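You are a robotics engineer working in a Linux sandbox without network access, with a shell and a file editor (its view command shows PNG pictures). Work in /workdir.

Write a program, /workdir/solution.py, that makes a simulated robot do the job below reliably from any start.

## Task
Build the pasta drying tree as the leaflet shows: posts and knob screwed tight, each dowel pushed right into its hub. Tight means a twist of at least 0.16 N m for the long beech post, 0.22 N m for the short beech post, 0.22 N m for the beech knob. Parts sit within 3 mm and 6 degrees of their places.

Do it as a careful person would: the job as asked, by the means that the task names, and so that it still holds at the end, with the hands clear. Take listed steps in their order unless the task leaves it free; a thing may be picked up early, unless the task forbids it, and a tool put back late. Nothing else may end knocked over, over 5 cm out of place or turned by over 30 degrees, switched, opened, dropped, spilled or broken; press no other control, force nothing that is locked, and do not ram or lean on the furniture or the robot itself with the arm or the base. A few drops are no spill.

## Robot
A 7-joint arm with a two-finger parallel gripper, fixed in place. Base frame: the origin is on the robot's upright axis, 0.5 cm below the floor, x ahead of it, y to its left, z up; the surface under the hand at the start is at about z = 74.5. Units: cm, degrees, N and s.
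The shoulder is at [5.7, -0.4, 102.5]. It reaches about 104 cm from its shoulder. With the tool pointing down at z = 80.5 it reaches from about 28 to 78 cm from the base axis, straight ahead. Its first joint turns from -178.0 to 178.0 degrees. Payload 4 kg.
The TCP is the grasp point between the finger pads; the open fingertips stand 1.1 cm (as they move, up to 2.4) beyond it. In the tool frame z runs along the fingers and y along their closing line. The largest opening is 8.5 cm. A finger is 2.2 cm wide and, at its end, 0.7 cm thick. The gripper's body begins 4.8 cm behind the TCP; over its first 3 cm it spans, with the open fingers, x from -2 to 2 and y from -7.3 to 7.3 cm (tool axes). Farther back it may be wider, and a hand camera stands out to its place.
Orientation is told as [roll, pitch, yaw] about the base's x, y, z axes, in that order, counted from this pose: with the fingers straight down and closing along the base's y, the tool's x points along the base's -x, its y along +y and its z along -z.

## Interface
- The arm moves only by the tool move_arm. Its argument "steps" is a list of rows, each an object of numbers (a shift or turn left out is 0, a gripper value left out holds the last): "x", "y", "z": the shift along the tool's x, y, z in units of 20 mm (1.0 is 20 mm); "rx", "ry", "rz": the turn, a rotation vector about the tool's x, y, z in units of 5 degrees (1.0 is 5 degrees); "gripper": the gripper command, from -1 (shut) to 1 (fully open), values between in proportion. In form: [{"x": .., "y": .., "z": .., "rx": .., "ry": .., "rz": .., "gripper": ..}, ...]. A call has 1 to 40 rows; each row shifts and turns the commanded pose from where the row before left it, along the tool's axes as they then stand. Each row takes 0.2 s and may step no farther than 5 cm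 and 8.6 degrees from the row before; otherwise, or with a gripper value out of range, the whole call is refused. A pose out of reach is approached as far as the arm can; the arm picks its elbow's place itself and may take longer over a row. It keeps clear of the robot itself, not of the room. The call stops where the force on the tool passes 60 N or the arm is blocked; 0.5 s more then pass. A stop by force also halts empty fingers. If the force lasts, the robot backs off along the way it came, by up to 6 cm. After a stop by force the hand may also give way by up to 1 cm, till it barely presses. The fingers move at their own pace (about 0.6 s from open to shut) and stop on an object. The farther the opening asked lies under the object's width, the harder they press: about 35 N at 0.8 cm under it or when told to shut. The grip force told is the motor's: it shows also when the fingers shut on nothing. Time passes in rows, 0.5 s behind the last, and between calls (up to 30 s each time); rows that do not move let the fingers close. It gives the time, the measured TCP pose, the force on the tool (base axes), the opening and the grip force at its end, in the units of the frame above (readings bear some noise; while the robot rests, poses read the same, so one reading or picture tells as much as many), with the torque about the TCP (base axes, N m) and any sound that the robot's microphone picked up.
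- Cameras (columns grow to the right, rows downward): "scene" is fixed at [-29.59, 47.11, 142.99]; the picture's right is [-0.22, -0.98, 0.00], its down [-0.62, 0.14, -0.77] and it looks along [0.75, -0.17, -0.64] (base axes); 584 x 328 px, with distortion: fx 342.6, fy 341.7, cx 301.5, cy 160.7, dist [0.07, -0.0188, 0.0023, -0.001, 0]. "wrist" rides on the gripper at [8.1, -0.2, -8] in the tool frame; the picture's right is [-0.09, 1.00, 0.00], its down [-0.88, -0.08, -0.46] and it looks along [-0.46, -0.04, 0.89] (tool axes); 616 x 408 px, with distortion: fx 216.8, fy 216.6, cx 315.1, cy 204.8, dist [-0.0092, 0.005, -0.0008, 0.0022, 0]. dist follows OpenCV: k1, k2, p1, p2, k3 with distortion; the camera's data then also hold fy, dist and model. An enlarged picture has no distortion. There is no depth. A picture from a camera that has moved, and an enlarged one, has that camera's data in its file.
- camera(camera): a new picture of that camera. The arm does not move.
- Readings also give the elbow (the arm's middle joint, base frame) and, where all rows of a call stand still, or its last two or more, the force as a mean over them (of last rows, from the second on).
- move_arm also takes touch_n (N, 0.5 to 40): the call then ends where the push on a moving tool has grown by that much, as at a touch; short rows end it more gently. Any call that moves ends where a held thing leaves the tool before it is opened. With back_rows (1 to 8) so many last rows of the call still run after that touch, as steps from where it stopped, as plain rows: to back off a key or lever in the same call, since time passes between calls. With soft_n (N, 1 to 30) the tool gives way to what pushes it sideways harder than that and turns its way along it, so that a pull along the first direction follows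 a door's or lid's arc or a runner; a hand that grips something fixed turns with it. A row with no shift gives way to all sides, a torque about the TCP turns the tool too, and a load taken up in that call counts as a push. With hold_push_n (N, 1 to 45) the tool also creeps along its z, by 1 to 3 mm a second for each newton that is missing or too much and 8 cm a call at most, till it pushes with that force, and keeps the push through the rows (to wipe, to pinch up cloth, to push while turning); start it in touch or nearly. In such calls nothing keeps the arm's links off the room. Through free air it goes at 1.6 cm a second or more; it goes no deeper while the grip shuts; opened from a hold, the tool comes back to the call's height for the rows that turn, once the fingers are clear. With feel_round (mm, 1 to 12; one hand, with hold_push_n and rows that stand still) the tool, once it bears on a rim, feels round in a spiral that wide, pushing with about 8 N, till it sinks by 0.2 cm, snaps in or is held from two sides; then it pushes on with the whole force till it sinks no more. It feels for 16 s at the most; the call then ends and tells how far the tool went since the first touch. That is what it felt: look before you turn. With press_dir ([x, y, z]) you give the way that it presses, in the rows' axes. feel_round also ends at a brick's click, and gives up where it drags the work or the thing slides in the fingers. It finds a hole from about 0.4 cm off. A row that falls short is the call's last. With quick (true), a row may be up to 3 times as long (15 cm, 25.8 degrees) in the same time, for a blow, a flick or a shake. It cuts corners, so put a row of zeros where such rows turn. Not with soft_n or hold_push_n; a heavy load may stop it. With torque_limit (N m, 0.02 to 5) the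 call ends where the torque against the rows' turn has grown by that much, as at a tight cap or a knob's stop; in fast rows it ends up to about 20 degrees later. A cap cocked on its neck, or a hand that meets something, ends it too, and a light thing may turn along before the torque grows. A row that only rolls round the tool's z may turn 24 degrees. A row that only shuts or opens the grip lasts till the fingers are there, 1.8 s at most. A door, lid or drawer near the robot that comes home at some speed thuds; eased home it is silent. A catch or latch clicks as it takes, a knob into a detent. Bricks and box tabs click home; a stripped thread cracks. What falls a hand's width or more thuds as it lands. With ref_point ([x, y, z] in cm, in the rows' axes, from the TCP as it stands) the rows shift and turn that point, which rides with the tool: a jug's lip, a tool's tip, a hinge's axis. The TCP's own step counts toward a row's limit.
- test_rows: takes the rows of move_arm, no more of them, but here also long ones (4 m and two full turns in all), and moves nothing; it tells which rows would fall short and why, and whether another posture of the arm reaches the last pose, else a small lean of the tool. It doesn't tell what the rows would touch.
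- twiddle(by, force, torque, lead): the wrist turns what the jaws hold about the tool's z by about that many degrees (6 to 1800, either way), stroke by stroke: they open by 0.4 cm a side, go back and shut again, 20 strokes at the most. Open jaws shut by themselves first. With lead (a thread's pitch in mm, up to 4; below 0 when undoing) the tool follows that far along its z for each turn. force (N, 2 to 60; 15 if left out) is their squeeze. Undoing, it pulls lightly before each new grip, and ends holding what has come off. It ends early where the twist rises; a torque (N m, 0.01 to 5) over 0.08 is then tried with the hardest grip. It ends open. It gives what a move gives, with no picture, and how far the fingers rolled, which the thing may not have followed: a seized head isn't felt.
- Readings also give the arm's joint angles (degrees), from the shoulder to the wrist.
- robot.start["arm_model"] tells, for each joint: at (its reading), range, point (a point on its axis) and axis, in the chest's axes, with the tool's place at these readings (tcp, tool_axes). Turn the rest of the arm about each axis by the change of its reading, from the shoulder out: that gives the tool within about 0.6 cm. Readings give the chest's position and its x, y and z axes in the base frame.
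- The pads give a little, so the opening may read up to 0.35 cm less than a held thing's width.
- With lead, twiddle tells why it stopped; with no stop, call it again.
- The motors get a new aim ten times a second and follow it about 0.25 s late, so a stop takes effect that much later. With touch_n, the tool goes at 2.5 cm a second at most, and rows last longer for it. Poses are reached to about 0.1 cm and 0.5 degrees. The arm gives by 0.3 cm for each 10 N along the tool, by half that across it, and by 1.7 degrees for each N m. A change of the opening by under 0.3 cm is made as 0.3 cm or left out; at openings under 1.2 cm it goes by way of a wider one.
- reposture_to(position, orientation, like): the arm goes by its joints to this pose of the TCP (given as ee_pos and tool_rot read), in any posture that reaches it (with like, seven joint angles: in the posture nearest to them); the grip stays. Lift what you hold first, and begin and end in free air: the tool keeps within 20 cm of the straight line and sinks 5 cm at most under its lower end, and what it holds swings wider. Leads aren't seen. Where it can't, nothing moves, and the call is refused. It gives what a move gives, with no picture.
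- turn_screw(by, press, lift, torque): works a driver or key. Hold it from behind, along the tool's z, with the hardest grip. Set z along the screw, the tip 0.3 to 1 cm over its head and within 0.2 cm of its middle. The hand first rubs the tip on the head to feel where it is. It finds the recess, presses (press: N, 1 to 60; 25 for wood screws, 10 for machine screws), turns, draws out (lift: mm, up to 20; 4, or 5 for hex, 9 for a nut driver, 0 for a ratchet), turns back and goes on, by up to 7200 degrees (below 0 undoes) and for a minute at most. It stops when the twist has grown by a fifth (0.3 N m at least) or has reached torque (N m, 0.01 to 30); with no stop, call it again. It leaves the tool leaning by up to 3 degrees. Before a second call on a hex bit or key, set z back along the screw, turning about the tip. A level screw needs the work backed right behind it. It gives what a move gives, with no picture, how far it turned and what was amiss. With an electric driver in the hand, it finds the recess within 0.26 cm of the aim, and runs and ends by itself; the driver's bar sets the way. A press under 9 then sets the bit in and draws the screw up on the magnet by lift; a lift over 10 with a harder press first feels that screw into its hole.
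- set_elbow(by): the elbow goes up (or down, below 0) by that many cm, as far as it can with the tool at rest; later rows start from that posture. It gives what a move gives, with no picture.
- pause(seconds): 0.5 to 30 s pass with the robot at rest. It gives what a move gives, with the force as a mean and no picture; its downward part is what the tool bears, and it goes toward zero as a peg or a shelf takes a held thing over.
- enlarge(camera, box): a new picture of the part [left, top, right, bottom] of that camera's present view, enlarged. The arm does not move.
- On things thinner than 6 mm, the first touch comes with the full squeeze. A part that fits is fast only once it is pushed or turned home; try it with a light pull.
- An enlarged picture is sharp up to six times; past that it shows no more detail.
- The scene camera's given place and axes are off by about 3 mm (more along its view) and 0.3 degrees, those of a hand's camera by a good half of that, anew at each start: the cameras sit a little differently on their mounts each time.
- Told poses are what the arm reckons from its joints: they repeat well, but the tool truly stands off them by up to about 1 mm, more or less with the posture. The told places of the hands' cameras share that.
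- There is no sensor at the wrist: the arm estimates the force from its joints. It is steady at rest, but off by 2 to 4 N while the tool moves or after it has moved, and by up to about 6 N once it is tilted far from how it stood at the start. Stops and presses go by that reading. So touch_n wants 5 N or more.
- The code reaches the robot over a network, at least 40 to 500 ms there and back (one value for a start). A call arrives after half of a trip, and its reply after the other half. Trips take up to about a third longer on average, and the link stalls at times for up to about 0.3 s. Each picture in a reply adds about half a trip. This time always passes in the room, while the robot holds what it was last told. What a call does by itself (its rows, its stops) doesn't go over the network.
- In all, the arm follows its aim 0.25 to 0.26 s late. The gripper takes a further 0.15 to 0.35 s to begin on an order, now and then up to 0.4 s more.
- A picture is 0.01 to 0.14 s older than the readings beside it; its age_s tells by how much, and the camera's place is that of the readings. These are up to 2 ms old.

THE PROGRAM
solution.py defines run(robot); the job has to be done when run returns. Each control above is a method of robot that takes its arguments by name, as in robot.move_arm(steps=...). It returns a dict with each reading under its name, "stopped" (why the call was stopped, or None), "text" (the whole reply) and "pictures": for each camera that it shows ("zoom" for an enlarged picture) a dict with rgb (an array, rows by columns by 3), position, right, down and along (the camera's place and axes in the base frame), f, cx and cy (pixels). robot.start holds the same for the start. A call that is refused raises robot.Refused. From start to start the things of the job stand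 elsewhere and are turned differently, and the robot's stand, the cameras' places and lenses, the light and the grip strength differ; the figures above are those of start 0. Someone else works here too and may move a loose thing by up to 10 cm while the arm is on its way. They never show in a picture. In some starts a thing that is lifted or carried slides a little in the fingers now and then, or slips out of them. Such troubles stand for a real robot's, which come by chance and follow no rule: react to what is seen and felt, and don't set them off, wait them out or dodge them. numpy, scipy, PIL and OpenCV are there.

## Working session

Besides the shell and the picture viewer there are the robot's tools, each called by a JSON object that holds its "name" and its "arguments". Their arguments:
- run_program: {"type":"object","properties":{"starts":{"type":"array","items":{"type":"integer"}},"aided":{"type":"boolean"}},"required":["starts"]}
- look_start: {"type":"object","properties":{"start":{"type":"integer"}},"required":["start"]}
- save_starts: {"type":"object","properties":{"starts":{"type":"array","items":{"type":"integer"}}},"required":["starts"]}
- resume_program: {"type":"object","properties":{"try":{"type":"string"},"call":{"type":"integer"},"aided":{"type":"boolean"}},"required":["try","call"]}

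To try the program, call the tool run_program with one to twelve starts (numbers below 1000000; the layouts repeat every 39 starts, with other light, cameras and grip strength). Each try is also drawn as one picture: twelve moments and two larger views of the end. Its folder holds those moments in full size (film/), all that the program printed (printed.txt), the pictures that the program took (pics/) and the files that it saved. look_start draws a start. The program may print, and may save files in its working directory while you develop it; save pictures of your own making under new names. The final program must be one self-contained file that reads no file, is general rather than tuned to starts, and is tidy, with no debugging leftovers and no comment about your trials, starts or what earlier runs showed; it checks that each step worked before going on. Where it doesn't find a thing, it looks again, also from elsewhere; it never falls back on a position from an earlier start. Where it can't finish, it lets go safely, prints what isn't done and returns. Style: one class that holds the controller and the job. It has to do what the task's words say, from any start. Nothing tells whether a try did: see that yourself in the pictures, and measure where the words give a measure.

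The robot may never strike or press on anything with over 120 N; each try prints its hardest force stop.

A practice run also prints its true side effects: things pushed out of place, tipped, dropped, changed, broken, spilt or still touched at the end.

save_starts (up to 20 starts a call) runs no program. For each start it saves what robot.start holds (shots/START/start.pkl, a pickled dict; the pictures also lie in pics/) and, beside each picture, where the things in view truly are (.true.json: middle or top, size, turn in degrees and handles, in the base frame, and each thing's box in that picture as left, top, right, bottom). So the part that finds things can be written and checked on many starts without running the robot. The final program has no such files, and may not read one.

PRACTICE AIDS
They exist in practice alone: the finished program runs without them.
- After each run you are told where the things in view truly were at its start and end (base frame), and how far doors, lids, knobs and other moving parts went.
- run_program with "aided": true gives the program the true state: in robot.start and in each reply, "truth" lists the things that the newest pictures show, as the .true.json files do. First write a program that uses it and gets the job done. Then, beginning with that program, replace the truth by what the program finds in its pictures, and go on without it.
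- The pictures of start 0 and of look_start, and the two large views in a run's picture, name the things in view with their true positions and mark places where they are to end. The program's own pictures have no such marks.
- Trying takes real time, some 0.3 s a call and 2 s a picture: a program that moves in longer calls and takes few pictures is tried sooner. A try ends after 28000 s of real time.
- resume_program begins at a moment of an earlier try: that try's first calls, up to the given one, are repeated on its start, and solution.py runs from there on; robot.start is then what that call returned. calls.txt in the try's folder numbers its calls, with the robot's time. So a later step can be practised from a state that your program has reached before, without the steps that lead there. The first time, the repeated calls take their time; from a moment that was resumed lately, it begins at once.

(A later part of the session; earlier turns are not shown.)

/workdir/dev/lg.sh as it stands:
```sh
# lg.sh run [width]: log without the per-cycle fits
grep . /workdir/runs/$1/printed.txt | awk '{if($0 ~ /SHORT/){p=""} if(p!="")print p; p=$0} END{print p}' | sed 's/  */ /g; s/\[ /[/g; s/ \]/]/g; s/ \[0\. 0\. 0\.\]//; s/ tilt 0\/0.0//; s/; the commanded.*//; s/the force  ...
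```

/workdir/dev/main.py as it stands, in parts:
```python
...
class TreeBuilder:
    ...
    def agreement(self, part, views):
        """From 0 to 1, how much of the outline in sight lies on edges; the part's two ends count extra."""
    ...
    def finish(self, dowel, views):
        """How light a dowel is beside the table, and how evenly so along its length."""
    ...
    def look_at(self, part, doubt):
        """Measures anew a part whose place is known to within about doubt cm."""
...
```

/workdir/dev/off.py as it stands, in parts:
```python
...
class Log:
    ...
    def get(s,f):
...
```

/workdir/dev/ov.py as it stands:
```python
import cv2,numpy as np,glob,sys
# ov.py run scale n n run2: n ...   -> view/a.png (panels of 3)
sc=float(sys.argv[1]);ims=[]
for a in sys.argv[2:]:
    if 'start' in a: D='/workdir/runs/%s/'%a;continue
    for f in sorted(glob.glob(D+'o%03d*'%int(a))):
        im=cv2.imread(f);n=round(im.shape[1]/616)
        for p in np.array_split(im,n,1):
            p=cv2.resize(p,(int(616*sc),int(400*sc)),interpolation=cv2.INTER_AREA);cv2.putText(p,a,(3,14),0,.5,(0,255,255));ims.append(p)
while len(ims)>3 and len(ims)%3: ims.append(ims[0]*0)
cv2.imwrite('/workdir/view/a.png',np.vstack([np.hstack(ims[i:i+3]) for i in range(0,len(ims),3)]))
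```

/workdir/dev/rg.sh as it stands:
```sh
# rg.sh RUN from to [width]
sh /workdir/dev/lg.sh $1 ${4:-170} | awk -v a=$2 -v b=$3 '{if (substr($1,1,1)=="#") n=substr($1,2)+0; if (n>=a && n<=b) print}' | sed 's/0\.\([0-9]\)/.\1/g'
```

```bash
cd /workdir && python dev/sm.py 034_start27 034_start23 | cut -c1-600; cat dev/harness.py | head -120; ls runs/034_start27 | head -30
```

```text
-- 034_start27
get_bearings@0 ERR [.03 .01 .06] S .924/.929 <16>
shortpost@112 noplan g1/.21 g1/.33 [.1 .01 -.12] r900 r172! r2!
short0@214 g0/.67 {#239 out of reach, approached as far as t}|130,3 {#242 out of reach, approached as far as t}|123,-1 {#245 out of reach, approached as far as t}|122,-1 {#248 out of reach, approached as far as t}|122,-1 {#251 out of reach, approached as far as t}|125,-1 {#254 out of reach, approached as far as t}|124,-1 {#257 out of reach, approached as far as t}|125,-3|100,1|68,12|35,9|0,8|-7,18|-16,26|-19,27 G1/-1p0
long1@472 g0/.62 {#490 out of reach, approached as far as t}|131,3 {#493 out of reach, approached as far as t}|126,3 {#496 out of reach, approached as far as t}|125,2 {#499 out of reach, approached as far as t}|127,3 {#502 out of reach, approached as far as t} {#504 out of reach, approached as far as t} {#506 out of reach, approached as far as t} {#508 out of reach, approached as far as t} {#510 out of reach, approached as far as t} {#512 out of reach, approached as far as t} {#514 out of reach, approached as far as t} {#516 out of reach, approached as far as t} {#518 out of reach, approached 
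long2@852 g0/.34|133,48|134,44|132,52|135,36 **long dowel did not enter its hole.@877 <3>|132,42|134,44|134,46|134,52 **long dowel did not enter its hole.@912 <4> g0/.31|128,28|129,54|127,38|131,42 **long dowel did not enter its hole.@961 <3>|138,47|135,51|137,48|137,51 **long dowel did not enter its hole.@998 <4> g0/.32|133,40|134,43|134,53|135,36 **long dowel did not enter its hole.@1047 <3>|136,47|135,45|135,44|141,63 **long dowel did not enter its hole.@1082
long3@1096 g0/.33|134,36|133,42|136,43|133,44 **long dowel did not enter its hole.@1121 <3>|137,45|140,49|137,45|139,57 **long dowel did not enter its hole.@1158 <4> g0/.39|98,6|65,10|38,19|13,22|7,32|3,34 G10/3p-3
withdraw@1295 **Not done: push in long dowel 2, push in long dowel 3.@1295 END calls 1296 t 3010 real 4156 
gaps 1/-1p0:14 -3/9p1:5 -3/9p2:6 -5/-3p-2:6 -3/8p-3:6 3/5p-7:5 57/54p-7:60 10/3p-3:14 -4/4p0:6 5/7p6:5
-- 034_start23
get_bearings@0 ERR [-.05 .05 .26] S .939/.941 <16>
shortpost@90 g2/.60 **short post is not where it was.@96 <14> g1/.46 [.02 -.04 -.17] r900 r211! r1!
knob@163 g1/.76 {#172 heard: thud', 'stopped in row 15: th} **knob slipped out of fingers.@172 <12> g0/.08 **knob is not where it was.@192 <12> g0/.08 **knob is not where it was.@210 <12> g1/.13 [.03 -.16 .11] {#239 heard: thud, thud']} **knob is not where it was.@243 <12> g3/.88 **knob is not where it was.@256 <12> g3/.87 **knob is not where it was.@270
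withdraw@270 **Not done: mount knob, push in short dowel 1, push in sho@270 END calls 271 t 857 real 673 
gaps


# ======================= development harness =======================
import pickle, time, base64, zlib, traceback
np.set_printoptions(precision=2, suppress=True, linewidth=220)
class Spy:
    def __init__(s, robot):
        s._r = robot; s.start = robot.start; s.Refused = robot.Refused; s.n = 0; s.truth = []; s.clock = 0; s.last = robot.start
    def __getattr__(s, name):
        def call(**kw):
            s.n += 1
            r = getattr(s._r, name)(**kw)
            if r.get('truth'): s.truth = r['truth']
            s.clock = r.get('clock', s.clock)
            if 'ee_pos' in r: s.last = r
            if name == 'set_elbow': return r
            if name not in ('move_arm', 'enlarge', 'camera') or r.get('stopped') or 'out of reach' in r['text'] or 'heard' in r['text'] or 'hold_push_n' in kw:
                extra = [l[:150] for l in r['text'].split('\n') if any(w in l for w in ('heard', 'rolled', 'reach', 'stopped', 'felt', 'strokes'))]
                print(f'   #{s.n} t{s.clock:.0f} {name}', np.array(r['ee_pos']), 'F', np.round(r['contact_force']), 'q', np.round(r['joint angles']).astype(int), extra)
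            if 'feel_round' in kw: print('   FEEL', [l for l in r['text'].split('\n') if not l.startswith(('ee_', 'tool_', 'joint', 'elbow', 'chest', 'clock', 'gripper', 'moment', 'contact'))])
            return r
        return call
class Dev(TreeBuilder):
    quiet = False; shots = 0
    def say(s, *a): print(f'   #{s.robot.n} t{s.robot.clock:.0f}', *a)
    def terr(s, p):
        L, _, stud = s.size(p.kind); c = apply(p.pose, (L + stud) / 2 * Z)
        ts = [t for t in s.robot.truth if t['name'].replace('beech ', '').replace('marble ', '') == p.kind]
        if not ts: return ''
        t = min(ts, key=lambda t: norm(c - t['centre'])); o = 'ERR %s tilt %s/%.1f' % (c - t['centre'], t['tilt'], np.degrees(np.arccos(np.clip(p.pose[2, 2], -1, 1))))
        if p.holes: n = 360 / p.holes; o += ' yaw %.1f' % ((bearing(p.pose[:3, 0]) - t['yaw'] + n / 2) % n - n / 2)
        if p.kind == 'base': o += ' S %.3f/%.3f' % (s.scale, t['size'][0] / 17)
        return o
    def draw(s, v, parts):
        im = v.rgb[..., ::-1].clip(0, 255).astype(np.uint8).copy()
        for p in parts:
            e = s.edges(p, v, .15)
            for (x, y), f, n in zip(s.project(v, e.points), e.found, e.seen):
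                if 0 <= x < im.shape[1] - 1 and 0 <= y < im.shape[0] - 1:
                    cv2.circle(im, (int(x + .5), int(y + .5)), int(e.pixel < .04), (255, 255, 0) if f else (0, 0, 255) if n else (255, 0, 255), -1)
        return im
    def pad(s, im):
        k = min(616 / im.shape[1], 400 / im.shape[0]); im = cv2.resize(im, (int(im.shape[1] * k), int(im.shape[0] * k)), interpolation=cv2.INTER_AREA)
        return cv2.copyMakeBorder(im, 0, 400 - im.shape[0], 0, 616 - im.shape[1], 0)
    def fit(s, part, views, reach, slack, basis=None, calibrate=False):
        before = part.pose
        if s.quiet != 1 and KEEP:
            s.fits.append(dict(n=s.robot.n, kind=part.kind, pose=before, holes=part.holes, views=[v.id for v in views], args=(reach, slack, basis, calibrate), state=s.state(), truth=s.robot.truth))
        m = s.merit = super().fit(part, views, reach, slack, basis, calibrate)
        if not s.quiet:
            B = np.eye(3) if basis is None else basis[:3, :3]
            s.say('fit', part.kind, '%.2f' % m, 'd', (part.pose - before)[:3, 3] @ B, (turning(part.pose @ inv(before)) @ B).round(1), s.terr(part))
            cv2.imwrite('o%03d_%s.jpg' % (s.robot.n, part.kind.replace(' ', '')), np.hstack([s.pad(s.draw(v, [part])) for v in views[-2:]]))
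        return m
    def view(s, picture):
        v = super().view(picture); v.id = s.robot.n
        if KEEP: s.pics[v.id] = ({**picture, 'rgb': cv2.imencode('.jpg', picture['rgb'][..., ::-1], [1, 97, cv2.IMWRITE_JPEG_SAMPLING_FACTOR, cv2.IMWRITE_JPEG_SAMPLING_FACTOR_444])[1]}, s.opening)
        return v
    def find_parts(s, chart, views):
        s.quiet = True; f = super().find_parts(chart, views); s.quiet = False
        if KEEP: s.fits.append(dict(n=s.robot.n, kind='survey', views=[v.id for v in views], state=s.state(), truth=s.robot.truth))
        s.say('survey', len(f), 'missing', {k: s.missing(k, f + s.tree + [s.held] * bool(s.held)) for k in SHAPES if s.missing(k, f + s.tree + [s.held] * bool(s.held))})
        cv2.imwrite('o%03d_survey.jpg' % s.robot.n, np.hstack([s.draw(v, f + s.tree)[:400] for v in views]))
        return f
    def route(s, goal):
        t = time.time(); r = super().route(goal)
        if time.time() - t > 3: s.say('slow route %.0fs' % (time.time() - t))
        return r
    def travel(s, goal):
        super().travel(goal); d = inv(s.within_reach(goal)) @ s.tool
        if VERBOSE or norm(d[:3, 3]) > .4: s.say('at', s.tool[:3, 3].round(1), 'off', d[:3, 3], turning(d).round(1), 'q', s.angles.round().astype(int), s.joints(s.tool).round().astype(int))
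    def trim(s, goal):
        super().trim(goal); d = inv(goal) @ s.tool
        if VERBOSE or norm(d[:3, 3]) > .1: s.say('trim off', d[:3, 3], turning(d).round(1))
    def plan_move(s, part, grasps, goals):
        p = super().plan_move(part, grasps, goals)
        s.say('plan', part.kind, s.middle(part).round(1), p and ('cost %.2f' % p.cost, [g is p.grasp for g in grasps].index(True), s.joints(p.tool).round().astype(int).tolist()))
        return p
    def take(s, part, plan):
        super().take(part, plan); s.say('took', part.kind, s.opening, '%.2f' % plan.grasp.width, s.robot.last['gripper_force'])
    def lean(s, hub, hole, e):
        s.quiet = 2
        try: v = super().lean(hub, hole, e)
        finally: s.quiet = False
        s.say('SHORT %.2f/%.2f' % (v + s.shortfall(hub, hole), v), 'pos', apply(inv(s.socket(hub, hole)), s.held.pose[:3, 3]), 'F', (s.robot.last['contact_force'] @ s.socket(hub, hole)[:3, :3]).round(1), 'm %.2f' % s.merit, s.tgap(hub, s.held)); return v
    def tgap(s, hub, d):
        h = [t for t in s.robot.truth if t['name'] == hub.kind]; ds = [t for t in s.robot.truth if t['name'] == d.kind]
        if not (h and ds): return ''
        t = min(ds, key=lambda t: norm(s.middle(d) - t['centre']))
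        return 'true %.2f' % (norm(np.subtract(t['centre'], h[0]['centre'])) - s.size(d.kind)[0] / 2 - (2.94 - HOLE_DEPTH) * s.scale)
    def check_branch(s, hub, hole):
        v = super().check_branch(hub, hole); s.say('GAP %.2f' % v[0], s.tgap(hub, hub.dowels[hole]), 'pitch %.1f' % np.degrees(hub.dowels[hole].pose[2, 2])); return v
    def release(s):
        if s.held and s.held in s.tree and 'dowel' not in s.held.kind: s.say('SET', s.held.kind, (s.tool @ s.in_hand - s.held.pose)[:3, 3], 'F', s.robot.last['contact_force'])
        super().release()
    def state(s):
        return zlib.compress(pickle.dumps({k: v for k, v in vars(s).items() if k not in ('robot', 'lens', 'fits', 'pics', 'ground', 'done')}))
    def persist(s, step, *a):
        name = '_'.join([step.__name__, *map(str, a)]).replace(' ', '')
        if name in s.done and name != 'withdraw': return True
        if s.done and s.done[-1] == STOP: raise KeyboardInterrupt
        print('==', name, 'call', s.robot.n, 't %.0f real %.0f' % (s.robot.clock, time.time() - T0))
        ok = super().persist(step, *a)
        if ok:
            s.done.append(name)
            open('state_%s_%d.b64' % (name, s.robot.n), 'wb').write(base64.b64encode(zlib.compress(pickle.dumps((s.state(), s.ground, s.done, {**s.lens, 'rgb': s.lens['rgb'] * 0}, s.robot.n)))))
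        return ok
def run(robot):
    global T0
    T0 = time.time(); spy = Spy(robot)
    if STATE:
        b = Dev.__new__(Dev); st, b.ground, b.done, b.lens, spy.n = pickle.loads(zlib.decompress(base64.b64decode(STATE)))
        vars(b).update(pickle.loads(zlib.decompress(st))); b.robot = spy; vars(b).setdefault('sector', b.ahead + np.array([-40, 40]))
        for p in b.tree + b.loose: vars(p).setdefault('dowels', {})
    else:
        b = Dev(spy); b.done = []
    b.fits = []; b.pics = {}
    try: (globals().get('custom') or Dev.build)(b)
    except KeyboardInterrupt: pass
    except Exception: print('CRASH', traceback.format_exc()[-1200:])
calls.txt
film
film.png
log.pkl
o004_base.jpg
o008_base.jpg
o010_base.jpg
o012_base.jpg
o014_base.jpg
o017_base.jpg
o023_base.jpg
o033_base.jpg
o033_survey.jpg
o035_redhub.jpg
o039_redhub.jpg
o048_base.jpg
o057_base.jpg
o060_longpost.jpg
o064_longpost.jpg
o068_base.jpg
o070_longpost.jpg
o080_longpost.jpg
o082_longpost.jpg
o092_longpost.jpg
o094_greenhub.jpg
o098_greenhub.jpg
o1023_base.jpg
o1023_survey.jpg
o1025_longdowel.jpg
o1029_longdowel.jpg
```

```bash
cd /workdir && sh dev/rg.sh 034_start27 226 262 200 | head -60; sh dev/rg.sh 034_start27 852 880 200 | head -50
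```

```text
 #227 t898 fit short dowel .79 d [-.03 .03 -.01] [0. -0. -.1] ERR [-.02 -.02 .15] tilt 90/89.7
 #227 t898 fit short dowel .73 d [-.16 -.08 .01] [0. 0. -.1] ERR [-.15 -.13 -.13] tilt 90/89.8
 #227 t898 fit short dowel .79 d [-.33 .03 -.01] [0. -0. -.1] ERR [-.02 -.02 .15] tilt 90/89.7
 #227 t898 fit short dowel .78 d [.27 .02 -.01] [0. -0. -.1] ERR [-.02 -.02 .15] tilt 90/89.7
 #227 t898 fit short dowel .78 d [-.02 -.25 -0.] [0. -0. -.1] ERR [-.01 0. .16] tilt 90/89.7
 #227 t898 fit short dowel .79 d [-.03 .32 -.01] [0. -0. -.1] ERR [-.02 -.02 .15] tilt 90/89.7
 #229 t902 took short dowel 1.09 1.11 33.8
 #233 t913 fit short dowel .84 d [-.02 -.01 .05] [0. .1 -.1] ERR [.07 .02 .04] tilt 90/9.0
 #233 t913 fit short dowel .77 d [.64 0. 2.01] [0. 12.3 -0.] ERR [-.07 -.08 -.91] tilt 90/77.7
 #234 t916 trim off [.09 -.01 .05] [-0. .1 -.2]
 #235 t916 fit green hub .95 d [.05 -.03 -0.] ERR [.04 -.02 .01] yaw .2
 #241 t925 SHORT 1.30/.03 pos [.03 .1 1.27] F [-1.5 -.2 4.3] m .90 true 1.33
 #244 t928 SHORT 1.23/-.01 pos [.02 .07 1.23] F [-1.3 2.3 .7] m .90 true 1.16
 #247 t932 SHORT 1.22/-.01 pos [.03 .05 1.23] F [-1.5 -.1 -0.] m .91 true 1.16
 #250 t936 SHORT 1.22/-.01 pos [.06 .04 1.23] F [-.2 2.6 -1.6] m .92 true 1.16
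 #253 t940 SHORT 1.25/-.01 pos [.06 .05 1.26] F [-.6 1. -1.1] m .90 true 1.25
 #256 t944 SHORT 1.24/-.01 pos [.06 .06 1.25] F [-1.4 2.3 -.6] m .92 true 1.25
 #852 t2004 plan long dowel [5.8 64.3 74.] ('cost .34', 0, [92, 63, 0, 55, 6, 65, 62])
 #855 t2011 fit long dowel .92 d [.44 -.18 .09] [-.1 -.2 -.1] ERR [-25.13 23.4 -23.58] tilt 88/9.2
 #859 t2019 fit long dowel .85 d [-.02 -.06 0.] [-0. -0. -.1] ERR [-25.14 23.35 -23.58] tilt 88/9.2
 #859 t2019 fit long dowel .75 d [-.01 -.06 0.] [-0. -0. -.2] ERR [-25.13 23.36 -23.88] tilt 88/9.2
 #859 t2019 fit long dowel .62 d [-.04 -.18 .01] [-0. -0. -.2] ERR [-24.86 23.24 -23.58] tilt 88/9.2
 #859 t2019 fit long dowel .83 d [.03 .05 .01] [-0. -0. .1] ERR [-25.4 23.44 -23.58] tilt 88/9.2
 #859 t2019 fit long dowel .84 d [-.03 -.35 0.] [-0. -0. -.1] ERR [-25.15 23.36 -23.58] tilt 88/9.2
 #859 t2019 fit long dowel .84 d [-.01 .23 0.] [-0. -0. 0.] ERR [-25.14 23.32 -23.58] tilt 88/9.2
 #861 t2024 took long dowel 1.12 1.11 33.7
 #864 t2032 fit long dowel .77 d [.05 -.03 -.34] [.1 .9 0.] ERR [9.06 -8.32 1.83] tilt 88/89.4
 #864 t2032 fit long dowel .78 d [.01 -.01 -0.] [0. .8 0.] ERR [9.07 -8.32 1.94] tilt 88/88.6
 #866 t2036 fit red hub .81 d [-.1 .04 0.] [0. 0. .1] ERR [-.03 .02 .06] yaw -1.0
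 #877 t2058 SHORT 1.35/.36 pos [-.09 .09 .98] F [-1.9 -.1 4.3] m .91 true .10
Trouble: the long dowel did not enter its hole.
```

View /workdir/runs/034_start27/film.png

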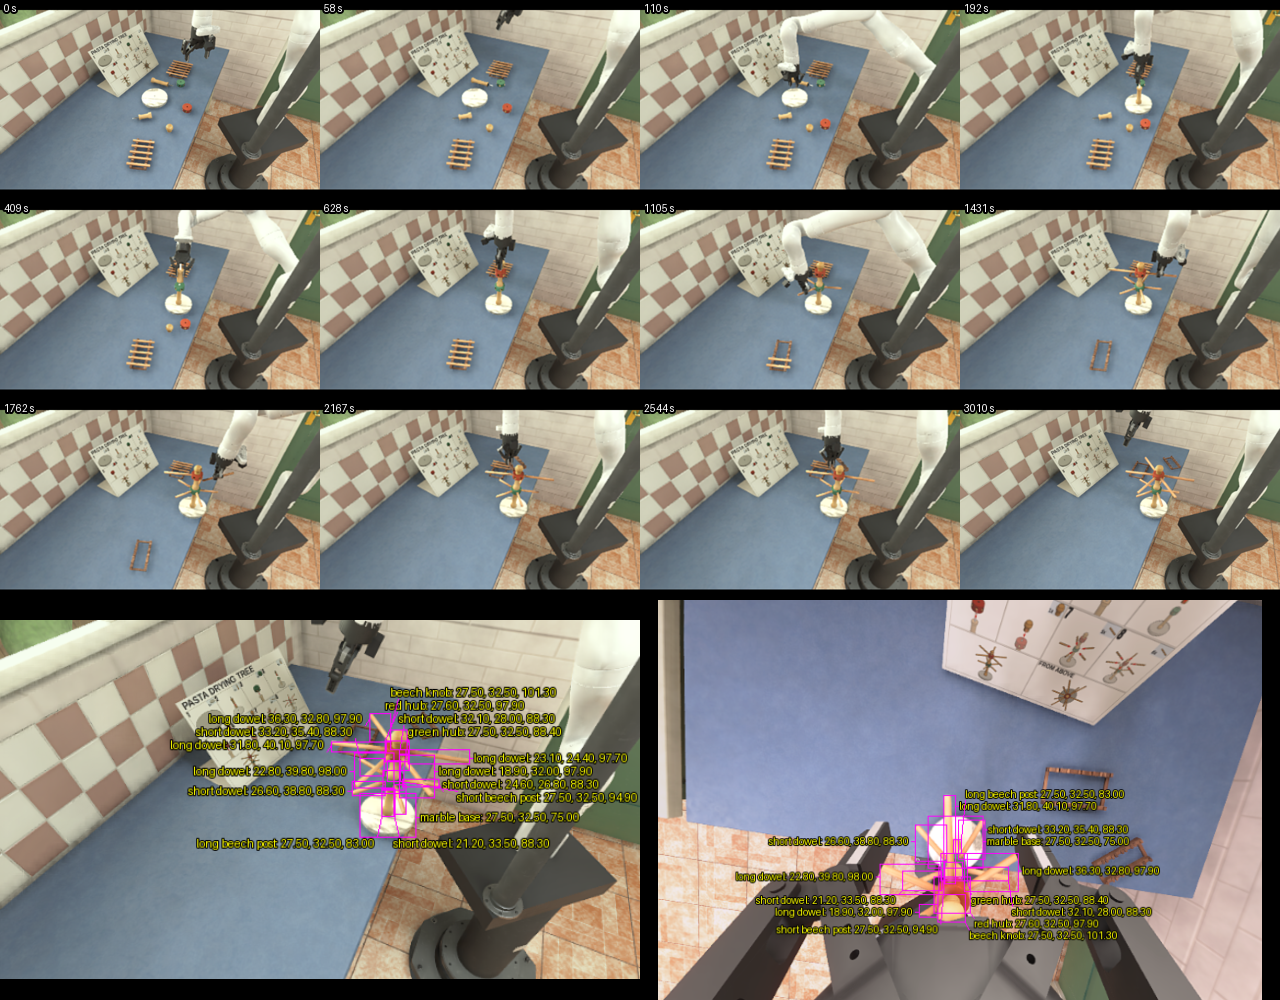

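```bash
cd /workdir && grep -n "out of reach" runs/034_start27/printed.txt | cut -c1-260 | awk 'NR%4==1' | head -12; grep -n "out of reach" runs/034_start29/printed.txt | cut -c1-260 | head -4; grep -n "stopped" runs/034_start27/printed.txt | grep -v twiddle | cut -c1-240 | tail -12; python dev/ov.py 0.6 034_start27 864 866 871 877
```

```text
124:   #239 t923 move_arm [28.51 31.92 89.89] F [ 2. -2. -3.] q [  95   19   41  122   -7   32 -164] ["out of reach, approached as far as the arm can: row 4 (row 4: the arm would meet the robot's body; short by 0.2 cm and 6.0 degrees)"]
132:   #251 t938 move_arm [28.51 32.08 89.92] F [-1. -0.  0.] q [  94   18   41  122   -6   32 -164] ["out of reach, approached as far as the arm can: row 4 (row 4: the arm would meet the robot's body; short by 0.2 cm and 6.0 degrees)"]
291:   #493 t1413 move_arm [27.91 32.44 99.19] F [ 2. -2. -1.] q [ 109   13   51  109    4   55 -176] ["out of reach, approached as far as the arm can: row 4 (row 4: the arm would meet the robot's body; short by 0.1 cm and 5.0 degrees)"]
298:   #504 t1428 move_arm [27.89 32.3  99.19] F [ 3.  3. -2.] q [ 110   14   53  109    3   56 -175] ["out of reach, approached as far as the arm can: row 4 (row 4: the arm would meet the robot's body; short by 0.1 cm and 5.0 degrees)"]
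302:   #512 t1441 move_arm [27.83 32.35 99.18] F [ 3.  0. -1.] q [ 111   13   54  109    3   55 -176] ["out of reach, approached as far as the arm can: row 4 (row 4: the arm would meet the robot's body; short by 0.1 cm and 5.0 degrees)"]
306:   #520 t1455 move_arm [27.86 32.27 99.2 ] F [4. 0. 0.] q [ 111   14   55  109    2   55 -175] ["out of reach, approached as far as the arm can: row 4 (row 4: the arm would meet the robot's body; short by 0.1 cm and 5.0 degrees)"]
331:   #553 t1520 move_arm [ 27.64  33.01 101.99] F [-3.  2. -0.] q [ 105   14   49  101    1   65 -175] ["out of reach, approached as far as the arm can: row 3 (row 3: the arm would meet the robot's body; short by 0.1 cm and 4.0 degrees)"]
339:   #565 t1534 move_arm [ 27.61  32.98 102.11] F [-1.  3. -1.] q [ 105   14   50  101   -1   65 -173] ["out of reach, approached as far as the arm can: row 3 (row 3: the arm would meet the robot's body; short by 0.1 cm and 6.0 degrees)"]
347:   #577 t1549 move_arm [ 27.6   33.02 102.1 ] F [-2.  2. -2.] q [ 106   14   50  102    1   65 -176] ["out of reach, approached as far as the arm can: row 3 (row 3: the arm would meet the robot's body; short by 0.1 cm and 4.0 degrees)"]
355:   #589 t1563 move_arm [ 27.69  33.03 102.08] F [-2.  2. -2.] q [ 104   14   49  101   -1   66 -173] ["out of reach, approached as far as the arm can: row 3 (row 3: the arm would meet the robot's body; short by 0.1 cm and 6.0 degrees)"]
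395:   #669 t1720 move_arm [22.95 25.79 99.99] F [ 2.  1. -1.] q [ -33  -13  -85  116   -5   57 -166] ["out of reach, approached as far as the arm can: row 4 (row 4: the arm would meet the robot's body; short by 0.2 cm and 6.0 degrees)"]
403:   #681 t1737 move_arm [22.78 25.84 99.98] F [ 2.  1. -0.] q [ -31  -13  -88  116    0   56 -173] ["out of reach, approached as far as the arm can: row 4 (row 4: the arm would meet the robot's body; short by 0.2 cm and 5.0 degrees)"]
283:   #507 t1462 move_arm [ 59.75  -4.5  103.35] F [ 4. -6.  2.] q [  2  52  12  31   0 117 -48] ['out of reach, approached as far as the arm can: row 12 (row 12: joint 6 at its end (1 is at the shoulder); short by 0.1 cm and 3.0 degrees)']
285:   #510 t1467 move_arm [ 59.71  -4.35 103.75] F [ 6. -4.  3.] q [  3  52  15  31  -2 117 -48] ['out of reach, approached as far as the arm can: row 12 (row 12: joint 6 at its end (1 is at the shoulder); short by 0.1 cm and 3.0 degrees)']
287:   #513 t1473 move_arm [ 59.55  -4.45 103.38] F [ 6. -5.  3.] q [  3  53  14  30  -1 118 -48] ['out of reach, approached as far as the arm can: row 12 (row 12: joint 6 at its end (1 is at the shoulder); short by 0.1 cm and 3.0 degrees)']
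354:   #634 t1710 move_arm [ 57.92  12.77 103.61] F [5. 3. 3.] q [  7  52 -12  31   1 118  52] ['out of reach, approached as far as the arm can: row 4 (row 4: joint 6 at its end (1 is at the shoulder); short by 0.1 cm and 3.0 degrees)']
8:   #20 t45 move_arm [41.4  52.27 77.82] F [1. 0. 1.] q [58 58  4 61 -4 60  2] ["stopped in row 16: the force on the tool changed by as much as was asked; the commanded pose now lies on the row's line, as far along as the tool got"]
47:   #107 t346 move_arm [32.35 40.03 89.25] F [ 1. -1.  2.] q [55 32 -2 94  1 54 -2] ["stopped in row 29: the force on the tool changed by as much as was asked; the commanded pose now lies on the row's line, as far along as the tool got"]
80:   #174 t592 move_arm [32.35 40.05 98.88] F [ 2.  2. -1.] q [ 71  26  22  84 -10  71   8] ["stopped in row 31: the force on the tool changed by as much as was asked; the commanded pose now lies on the row's line, as far along as the tool
91:   #194 t630 move_arm [ 32.38  40.03 102.79] F [-1.  3.  0.] q [71 24 22 80 -9 77  6] ["stopped in row 8: the force on the tool changed by as much as was asked; the commanded pose now lies on the row's line, as far along as the tool got"
323:   #548 t1508 move_arm [ 26.41  30.81 102.06] F [-3.  2.  1.] q [  65    6   14  105   -7   64 -165] ['stopped in row 7: the force on the tool passed its limit at 68 N (the readings are from after the stop); the commanded pose is now th
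326:   #550 t1512 move_arm [ 27.66  32.55 102.1 ] F [-2.  2.  2.] q [  64   10   14  100   -7   66 -166] ['stopped in row 10: the force on the tool passed its limit at 62 N (the readings are from after the stop); the commanded pose is now t
328:   #551 t1514 move_arm [ 27.76  32.68 102.11] F [-1.  3.  2.] q [  64   11   14  100   -7   67 -167] ['stopped in row 9: the force on the tool passed its limit at 60 N (the readings are from after the stop); the commanded pose is now th
330:   #552 t1519 move_arm [ 27.8   32.88 102.14] F [-2.  1.  3.] q [  65   11   14   99   -6   68 -168] ['stopped in row 19: the force on the tool passed its limit at 62 N (the readings are from after the stop); the commanded pose is now t
```

View /workdir/view/a.png

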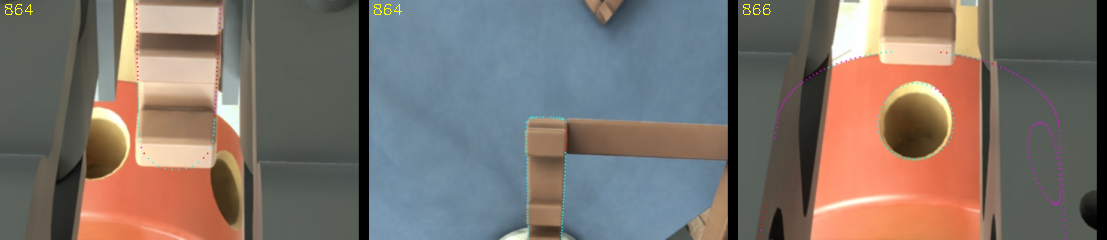

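```bash
cd /workdir/dev && grep -n "survey" ../runs/034_start27/printed.txt | cut -c1-120 | head -8; cat t12.py; cat t10.py; sed -n 1,40p off.py
```

```text
14:   #33 t67 survey 16 missing {}
315:   #541 t1491 survey 4 missing {}
366:   #611 t1597 survey 4 missing {}
373:   #626 t1630 survey 4 missing {}
379:   #642 t1664 survey 5 missing {}
424:   #725 t1802 survey 5 missing {}
532:   #896 t2103 survey 3 missing {}
542:   #937 t2202 survey 4 missing {}
from off import *
for a in sys.argv[1:]:
    run,*ns=a.split(':'); L=Log(run)
    for f in L.fits:
        if f['kind']!='survey' or str(f['n']) not in ns: continue
        b,_,views,f=L.get(f); ch=b.chart(views); b.map_room(ch)
        T=[t for g in L.fits if abs(g['n']-f['n'])<130 for t in g['truth']]
        b.robot.truth=f['truth']+list(T)
        print(run,f['n'],'table',b.table)
        for kind in ('short dowel','long dowel'):
            if not b.missing(kind,b.tree): continue
            for pose in b.sightings(kind,ch,False):
                p=new_part(kind,pose); m=TreeBuilder.fit(b,p,views,.9,[.5,.5,.05,0,0,5])
                if m>.45:
                    E=[b.edges(p,v,.15) for v in views]
                    print(kind,b.middle(p).round(1),'%.2f %.2f'%(m,b.likeness(p,views)),[(int(e.unclear.sum()),int(e.seen.sum())) for e in E],b.terr(p)[:26])
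# replay look_at calls
from off import *
for run in sys.argv[1:]:
    L=Log(run);o='';done=set();M=[]
    for f in L.fits:
        if 'args' in f and f['args'][2] is None and abs(f['args'][1][2]*4-f['args'][1][0])<1e-6 and f['n'] not in done:
            done.add(f['n']);b,p,views,f=L.get(f);b.portrait=lambda p:views[0]
            try: b.look_at(p,f['args'][1][0]); m=b.agreement(p,views)
            except RuntimeError: m=0
            e=b.terr(p);M.append(m)
            if m<.66 or e and np.abs(np.array(e[5:e.index(']')].split(),float)).max()>.3: o+=' %d %s %.2f %s;'%(f['n'],p.kind,m,e[4:e.find(']')+1])
    print(run[9:],'%.2f'%np.median(M),o)
# offline replay of logged fits
import sys,glob
exec(open('/workdir/dev/main.py').read()+open('/workdir/dev/harness.py').read());KEEP=0
PAL=np.array([[0,0,0],[200,90,30],[190,190,190],[60,160,230],[0,0,220],[0,170,0]],np.uint8)
class Log:
    def __init__(s,run): s.fits,s.pics,s.lens=pickle.load(open('/workdir/runs/%s/log.pkl'%run,'rb'))
    def get(s,f):
        if isinstance(f,int): f=[x for x in s.fits if x['n']==f][-1]
        b=Dev.__new__(Dev);vars(b).update(pickle.loads(zlib.decompress(f['state'])));b.lens=s.lens;vars(b).setdefault('dowel_lightness',getattr(s,'dl',1.));b.quiet=True
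        b.robot=Record(n=f['n'],clock=0,truth=f['truth']);views=[];keep=b.tool,b.opening
        for i in f['views']:
            p,b.opening=s.pics[i];views.append(b.view({**p,'rgb':cv2.imdecode(p['rgb'],1)[...,::-1]}))
        b.place_tool(keep[0]);b.opening=keep[1];part=None
        if 'pose' in f:
            part=next((p for p in b.tree+b.loose+[b.held] if p and p.kind==f['kind'] and np.allclose(p.pose,f['pose'],atol=1e-3)),None) or new_part(f['kind'],f['pose']);part.holes=f['holes']
        return b,part,views,f
def sheet(ims,cols=3,w=500):
    ims=[cv2.resize(i,None,fx=min(w/i.shape[1],w*.66/i.shape[0]),fy=min(w/i.shape[1],w*.66/i.shape[0]),interpolation=cv2.INTER_AREA) for i in ims]
    H=max(i.shape[0] for i in ims);W=max(i.shape[1] for i in ims)
    ims=[cv2.copyMakeBorder(i,0,H-i.shape[0],0,W-i.shape[1],0) for i in ims]
    while len(ims)%cols: ims.append(ims[0]*0)
    cv2.imwrite('/workdir/view/a.png',np.vstack([np.hstack(ims[i:i+cols]) for i in range(0,len(ims),cols)]))
```

```bash
cd /workdir && sh dev/rg.sh 034_start23 0 24 190; sh dev/rg.sh 034_start23 163 271 170 | awk '!/fit knob/ || !seen[$1]++' | head -70
```

```text
== get_bearings call 0 t 0 real 0
 #3 t16 reposture_to [59.53 -7.03 115.48] F [1. 1. -1.] q [-6 15 2 74 -1 69 1] []
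 #7 t20 fit base .96 d [-.5 -.94 -.02] ERR [-.32 .1 -.32] S .942/.941
 #11 t28 fit base 1.00 d [.45 .09 .17] ERR [.13 .19 -.14] S .949/.941
 #13 t35 fit base .99 d [-.19 -.15 .45] ERR [-.06 .04 .29] S .936/.941
 #15 t38 fit base .99 d [0. -.01 -.09] ERR [-.06 .03 .21] S .939/.941
 #17 t44 fit base .98 d [.01 .02 .05] ERR [-.05 .05 .26] S .938/.941
 #20 t51 fit base .98 d [0. -0. -0.] ERR [-.05 .05 .26] S .939/.941
 #23 t59 move_arm [47.26 -17.36 79.27] F [0. 2. 0.] q [-31 39 -12 105 12 37 -11] ["stopped in row 17: touch
 #24 t61 move_arm [47.27 -17.35 79.26] F [-2. 2. 7.] q [-30 39 -11 105 12 37 -11] []
 #163 t599 fit red hub .98 d [.06 -.02 .1] ERR [-.06 .12 .15]
== stack_knob call 163 t 599 real 482
 #163 t599 plan knob [27.6 -16.4 76.9] ('cost .76', 1, [-7, 49, 0, 113, 29, 60, -167])
 #165 t608 fit knob .96 d [.04 -.01 .1] [0. 0. -0.] 
 #169 t615 fit knob .87 d [-.01 .02 -.01] [0. 0. -0.] 
 #171 t620 took knob 3.88 3.93 42.9
 #172 t623 move_arm [29.81 -16.21 107.62] F [-2. -0. -0.] q [21 20 45 94 14 97 -105] ['heard: thud', 'stopped in row 15: the held thing left the tool
Trouble: the knob slipped out of the fingers.
 #186 t646 fit base .89 d [-0. -.05 0.] ERR [-.04 .1 .1] S .940/.941
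 #186 t646 survey 12 missing {}
 #186 t646 plan knob [48. .1 76.9] ('cost .08', 0, [0, 38, 0, 111, 0, 31, 0])
 #188 t657 fit knob .55 d [-.03 -.1 0.] 
 #192 t664 fit knob .45 d [.15 .11 -.01] 
Trouble: the knob is not where it was.
 #204 t688 fit base .85 d [-.24 -.12 0.] ERR [.02 .03 .1] S .940/.941
 #204 t688 survey 12 missing {}
 #204 t688 plan knob [48.1 .1 76.9] ('cost .08', 0, [0, 38, 0, 111, 0, 31, 0])
 #206 t701 fit knob .55 d [-.08 -.1 -.01] [0. 0. -0.] 
 #210 t709 fit knob .46 d [.11 .1 -.01] [0. 0. -0.] 
Trouble: the knob is not where it was.
 #222 t727 fit base .90 d [.01 -.06 0.] ERR [-.03 .09 .1] S .940/.941
 #222 t727 survey 12 missing {}
 #222 t727 plan knob [48. .1 76.7] ('cost .13', 1, [-19, 38, 0, 135, -117, 27, -12])
 #224 t741 fit knob .93 d [.08 .16 .07] [-.1 .2 -1.2] 
 #228 t749 fit knob .73 d [.32 .16 0.] [0. -0. -.1] 
 #230 t754 took knob 3.92 3.93 42.1
 #232 t761 fit red hub .97 d [0. -0. -0.] ERR [-.05 .12 .15]
 #234 t765 fit knob .80 d [.3 -.05 -.32] [.1 .5 0.] 
 #235 t768 trim off [-.03 -.1 -.01] [0. .1 -0.]
 #237 t771 move_arm [46.49 -16.9 105.54] F [2. 0. -0.] q [-26 -4 11 126 -50 27 72] ["stopped in row 7: touch
 #238 t773 move_arm [46.47 -16.98 105.52] F [2. 2. 7.] q [-26 -4 12 127 -53 27 74] []
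 #238 t773 SET knob [.03 -.16 .11] F [2.2, 2.4, 7.2]
 #239 t775 move_arm [46.44 -16.99 105.51] F [2. 1. -3.] q [-26 -4 12 127 -53 27 74] ['heard: thud, thud']
 #241 t780 at [47.2 -16.9 113.4] off [0. 0. .61] [0. -.3 .1] q [-18 18 7 68 -2 94 2] [-22 19 0 68 0 94 0]
 #243 t782 fit knob .04 d [-.18 .93 .01] 
Trouble: the knob is not where it was.
 #254 t800 fit base .87 d [-.01 -.08 0.] ERR [-.05 .07 .1] S .940/.941
 #254 t800 survey 12 missing {}
 #254 t800 plan knob [48.4 -53.4 76.7] ('cost .88', 3, [-45, 69, 0, 38, 15, 75, -11])
 #256 t811 fit knob .25 d [.02 -.03 .05] [.1 .1 .2] 
Trouble: the knob is not where it was.
 #267 t834 fit base .86 d [-.24 -.1 0.] ERR [.02 .05 .1] S .940/.941
 #267 t834 survey 12 missing {}
 #267 t834 plan knob [48.4 -53.4 76.7] ('cost .87', 3, [-45, 70, 0, 37, 15, 76, -12])
 #270 t852 fit knob .26 d [-.04 -.02 .02] [0. .1 2.3] 
Trouble: the knob is not where it was.
== withdraw call 270 t 852 real 671
Not done: mount the knob, push in short dowel 1, push in short dowel 2, push in short dowel 3, push in short dowel 4, push in short dowel 5, push in long dowel 1, push in
END calls 271 t 857 real 673 mount [.07 -.17 -.03] [.01 .05 .01] [.01 -.03]
```

```bash
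cd /workdir && python dev/ov.py 0.55 034_start23 165 169 188 224 228 234 256 270
```

```text
(no output)
```

View /workdir/view/a.png

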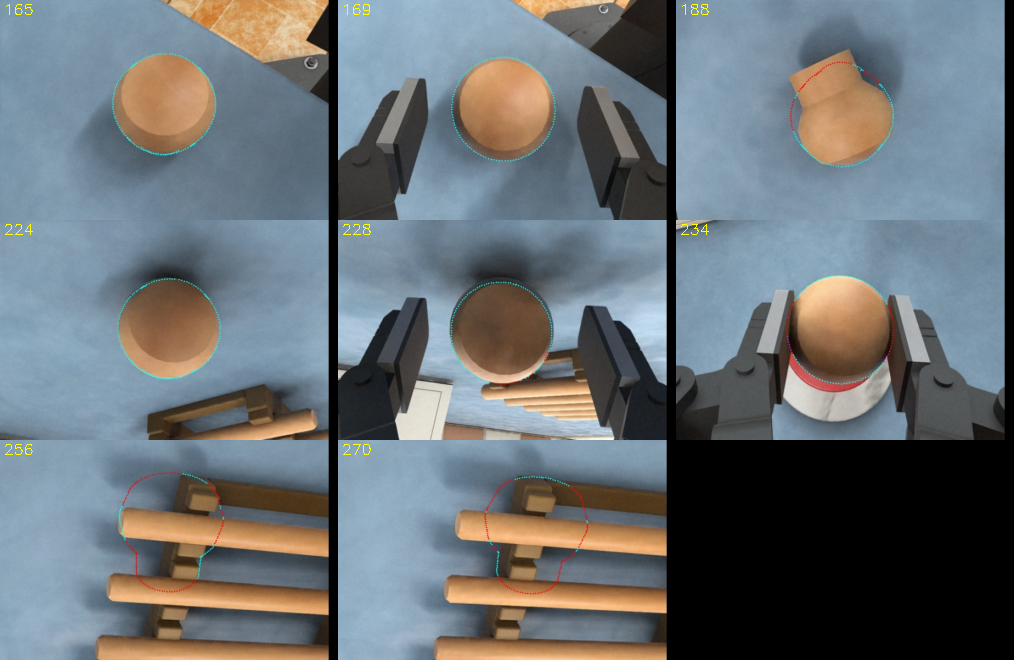

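View /workdir/runs/034_start23/film.png

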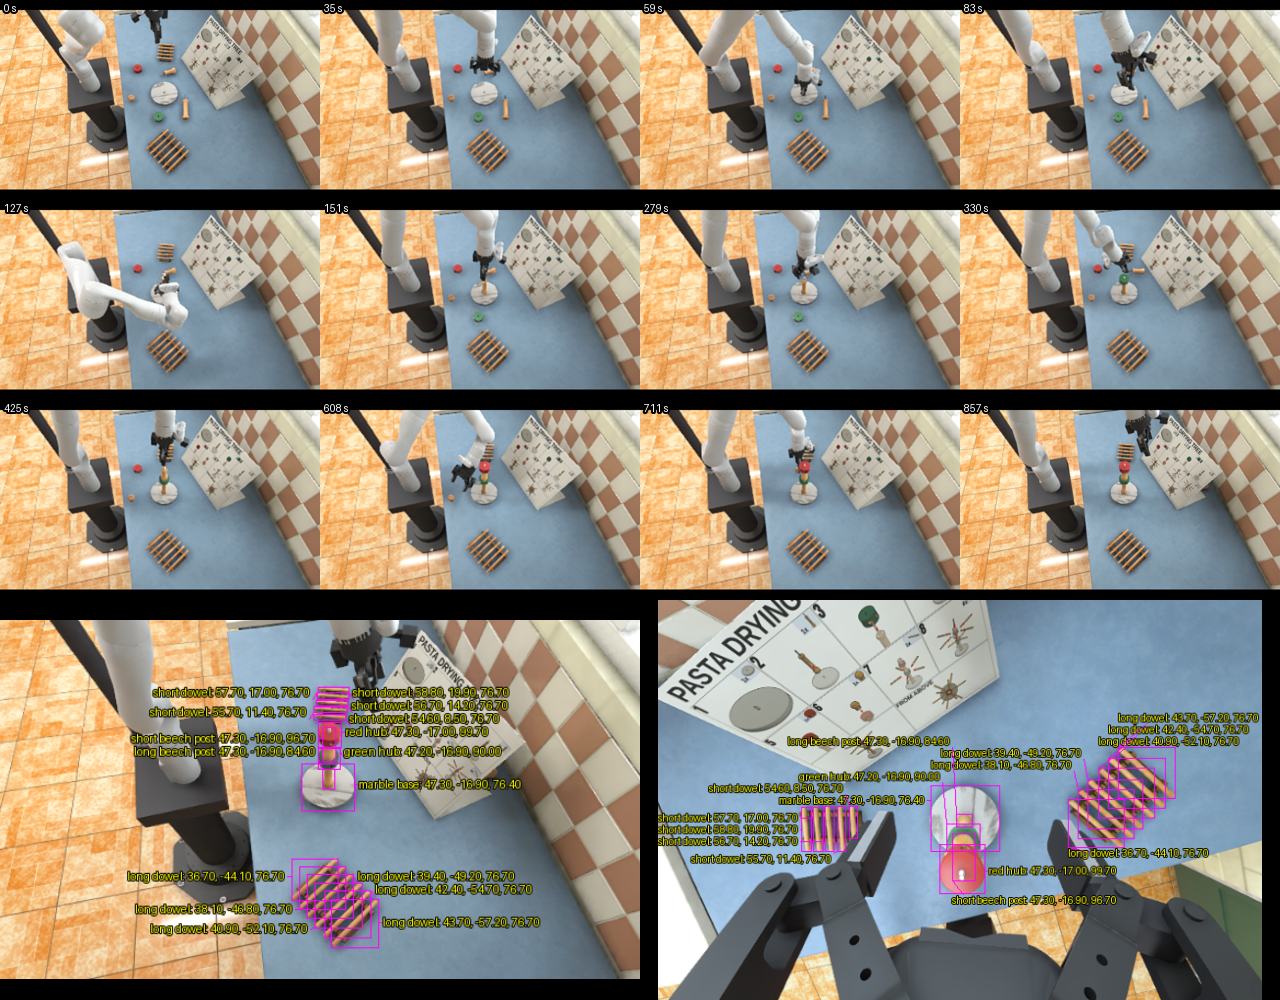

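```bash
cd /workdir && grep -h "plan knob\|SET knob" runs/0{25,26,28,34}_*/printed.txt | sed -e 's/.*plan knob/P/' -e 's/.*SET knob/  S/' -e 's/, \[.*//' -e 's/ F .*//' | tr -s ' ' | tr '\n' ' ' | sed 's/ P /\n/g' | cut -c1-90 | paste - - | head -24
cat > dev/t16.py <<'E'
# close-look finish of loose dowels
from off import *
R=[]
for run in sys.argv[1:]:
    L=Log(run);done=set();o=[]
    for f in L.fits:
        if 'args' in f and 'dowel' in f['kind'] and f['args'][2] is None and abs(f['args'][1][0]-.4)<1e-6 and f['n'] not in done:
            done.add(f['n']);b,p,views,f=L.get(f);b.portrait=lambda p:views[0]
            if p in b.tree: continue
            try: b.look_at(p,.4)
            except RuntimeError: continue
            l,e=b.finish(p,views); o.append('%d/%d/%d'%(100*b.agreement(p,views),100*l/b.dowel_lightness,100*e))
    print(run,' '.join(o))
E
cd dev && python t16.py 034_start27 034_start5 034_start31 034_start15 034_start22 034_start29 034_start9 028_start14 028_start0 028_start4 028_start24 028_start33 028_start3
```

```text
P [27.3 34. 77.3] ('cost 0.03', 0	[47.7 34.7 77.2] ('cost 0.03', 0  S [ 0.11 -0.04 -0.17]
[32.7 25.4 75.5] ('cost 0.07', 0  S [ 0.05 0.09 -0. ]	[31.8 -3.6 76.3] ('cost 0.31', 1  S [-0.04 0.04 0.06]
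[27.3 34. 77.3] ('cost 0.03', 0	[47.7 34.7 77.3] ('cost 0.03', 0
[41.5 28. 77.2] ('cost 0.03', 0  S [ 0.07 0.02 -0.21]	[32.7 25.4 75.5] ('cost 0.08', 0  S [0.03 0.07 0.04]
[25.9 28.9 77.2] ('cost 0.04', 0  S [ 0.08 -0.05 -0.25]	[ 27.6 -16.4 77. ] ('cost 0.32', 1  S [-0.06 0.1 -0.24]
[39.7 34.7 75.1] ('cost 0.11', 0	[38.3 24.4 75.1] ('cost 0.09', 0  S [-0.03 -0.01 -0.02]
[32.3 -7.1 75.3] ('cost 0.32', 1  S [ 0.03 0.02 -0.16]	[53. 20.1 76.9] ('cost 0.02', 0  S [0.09 0.07 0.11]
[41.8 26.9 76.2] ('cost 0.04', 0  S [ 0.01 -0.04 -0.17]	[ 27.6 -16.4 76.9] ('cost 0.32', 1  S [-0. -0.09 0.16]
[ 48.4 -53.4 76.7] ('cost 0.90', 3	[ 48.4 -53.4 76.7] ('cost 0.80', 3
[39.4 29.1 76.9] ('cost 0.06', 0	[30.8 36.6 76.9] ('cost 0.05', 0  S [-0.04 0.08 -0.11]
[31.8 -3.6 76.3] ('cost 0.31', 1  S [-0.11 0.08 0.04]	[50.3 16.5 75.2] ('cost 0.06', 0  S [ 0.02 -0.09 0.04]
[32. 43.7 76.2] ('cost 0.07', 0  S [0.09 0.01 0.08]	[ 32.4 -16.7 76.2] ('cost 0.16', 0  S [0.03 0.02 0.14]
[22.7 55.1 76.4] ('cost 0.08', 0  S [ 0.02 0.06 -0.22]	[29.7 28.4 76.3] ('cost 0.03', 0  S [ 0.04 0.03 -0.16]
[ 27.6 -16.4 76.9] ('cost 0.76', 1	[48. 0.1 76.9] ('cost 0.08', 0
[48.1 0.1 76.9] ('cost 0.08', 0	[48. 0.1 76.7] ('cost 0.13', 1  S [ 0.03 -0.16 0.11]
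[ 48.4 -53.4 76.7] ('cost 0.88', 3	[ 48.4 -53.4 76.7] ('cost 0.87', 3
[16.8 50.5 75.5] ('cost 0.09', 0  S [ 0.13 0.02 -0.07]	[40.5 -7.3 76.4] ('cost 0.05', 0  S [ 0.06 0.04 -0.18]
[ 30.2 -19.1 75.3] ('cost 0.20', 0  S [-0.02 -0.12 -0.01]	[ 32.4 -16.6 76.2] ('cost 0.16', 0  S [ 0.06 -0.08 -0.23]
[54.5 15.5 75.8] ('cost 0.06', 0  S [ 0.09 -0.08 -0.11] 	
034_start27 82/105/92 82/104/96 83/103/97 83/102/97 75/108/96 88/101/88 88/94/94 99/89/91 88/113/91 91/67/63 93/79/54 92/67/64 91/78/50 88/124/91 88/118/92 79/102/91
034_start5 74/99/93 82/99/94 82/102/94 83/102/94 74/103/93 77/97/88 88/99/92 88/94/92 88/110/95 88/96/93 79/97/94
034_start31 74/96/87 82/92/88 83/92/88 83/93/90 78/99/88 84/93/90 88/93/82 88/95/87 88/107/79 88/98/89 78/90/91
034_start15 74/103/95 82/99/96 82/98/95 81/101/94 75/104/97 79/96/82 88/91/89 88/99/92 88/112/90 88/101/90 79/106/86
034_start22 75/104/94 83/102/93 83/103/93 83/96/92 75/101/91 90/92/86 90/90/79 89/88/92 90/115/82 90/93/89 80/89/91
034_start29 86/101/87 85/99/84 84/101/84 83/100/87 75/107/85 88/92/94 89/93/88 89/106/93 89/107/87 89/100/90 78/91/88
034_start9 79/101/87 83/102/87 81/104/88 82/107/89 75/121/86 89/90/93 89/84/86 89/87/93 89/99/87 90/102/88 80/92/86
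028_start14 75/97/96 83/97/96 83/94/96 84/94/95 82/96/90 78/86/91 89/85/96 90/100/89 90/111/88 90/98/91 79/92/91
028_start0 75/108/93 82/107/91 82/111/92 82/110/89 74/108/94 88/95/94 88/114/91 88/113/94 87/108/89 78/103/88 88/101/85
028_start4 73/102/88 82/103/91 81/105/91 82/105/89 75/110/91 88/101/86 88/90/85 88/94/81 90/111/93 90/107/84 79/96/90
028_start24 77/107/93 82/105/91 82/106/95 82/105/93 76/107/95 78/102/86 89/98/96 88/98/91 89/109/97 88/102/89 78/96/88
028_start33 79/98/95 82/96/94 83/99/95 83/92/94 76/97/95 81/89/81 88/80/73 88/91/75 87/109/75 88/106/83 79/92/83
028_start3 74/104/92 81/100/93 81/103/91 81/103/91 75/103/92 87/103/81 89/98/93 89/104/89 87/118/94 89/113/93 79/100/94
```

```bash
cd /workdir && cat > dev/t17.py <<'E'
# close-look merits of loose trunk parts
from off import *
M={}
for run in sys.argv[1:]:
    L=Log(run.split('/')[-1]);done=set()
    for f in L.fits:
        if 'args' in f and 'dowel' not in f['kind'] and f['args'][2] is None and abs(f['args'][1][0]-.4)<1e-6 and f['n'] not in done:
            done.add(f['n']);b,p,views,f=L.get(f);b.portrait=lambda p:views[0]
            if p in b.tree: continue
            try: b.look_at(p,.4); m=b.agreement(p,views)
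            except RuntimeError: m=0
            M.setdefault(p.kind,[]).append((int(100*m),run[-11:]+':%d'%f['n']))
for k,v in M.items(): v.sort(); print(k,[x[0] for x in v],[x for x in v if 0<x[0]<72])
E
cd dev && python t17.py ../runs/0{26,28,34}_*; cat ed.py
```

```text
knob [0, 0, 0, 0, 0, 54, 54, 92, 92, 93, 93, 94, 94, 94, 94, 94, 95, 95, 95, 95, 95, 95, 96, 96, 96, 96, 96, 96, 96, 96, 96, 96, 96] [(54, '034_start23:188'), (54, '034_start23:206')]
long post [0, 0, 85, 90, 91, 92, 92, 93, 93, 93, 93, 94, 94, 94, 94, 94, 94, 94, 94, 94, 95, 95, 95, 96, 96, 97, 97, 97, 97] []
green hub [82, 86, 88, 88, 88, 90, 91, 91, 91, 91, 92, 93, 93, 93, 93, 93, 94, 94, 94, 94, 94, 95, 95, 96, 97, 97, 97] []
short post [83, 84, 85, 87, 90, 90, 91, 91, 91, 91, 91, 91, 91, 91, 92, 92, 92, 92, 92, 92, 92, 92, 92, 92, 92, 92, 93, 93, 93, 93, 93, 93, 93] []
red hub [93, 93, 95, 96, 96, 96, 97, 97, 97, 98, 98, 98, 98, 98, 98, 98, 98, 98, 98, 99, 99, 99, 99, 99, 99] []
def edit(*pairs, f='/workdir/dev/main.py'):
    s=open(f).read()
    for a,b in zip(pairs[::2],pairs[1::2]):
        assert s.count(a)==1,(s.count(a),a)
        s=s.replace(a,b)
    compile(s,f,'exec');open(f,'w').write(s)
def method(name,new,f='/workdir/dev/main.py'):
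    import re
    s=open(f).read();a=s.index('    def %s('%name);m=re.search(r'\n\n(    def |    @|    # ---|\ndef )',s[a:])
    s=s[:a]+new.strip('\n')+s[a+m.start():] if new else s[:a]+s[a+m.start()+2:]
    compile(s,f,'exec');open(f,'w').write(s)
```

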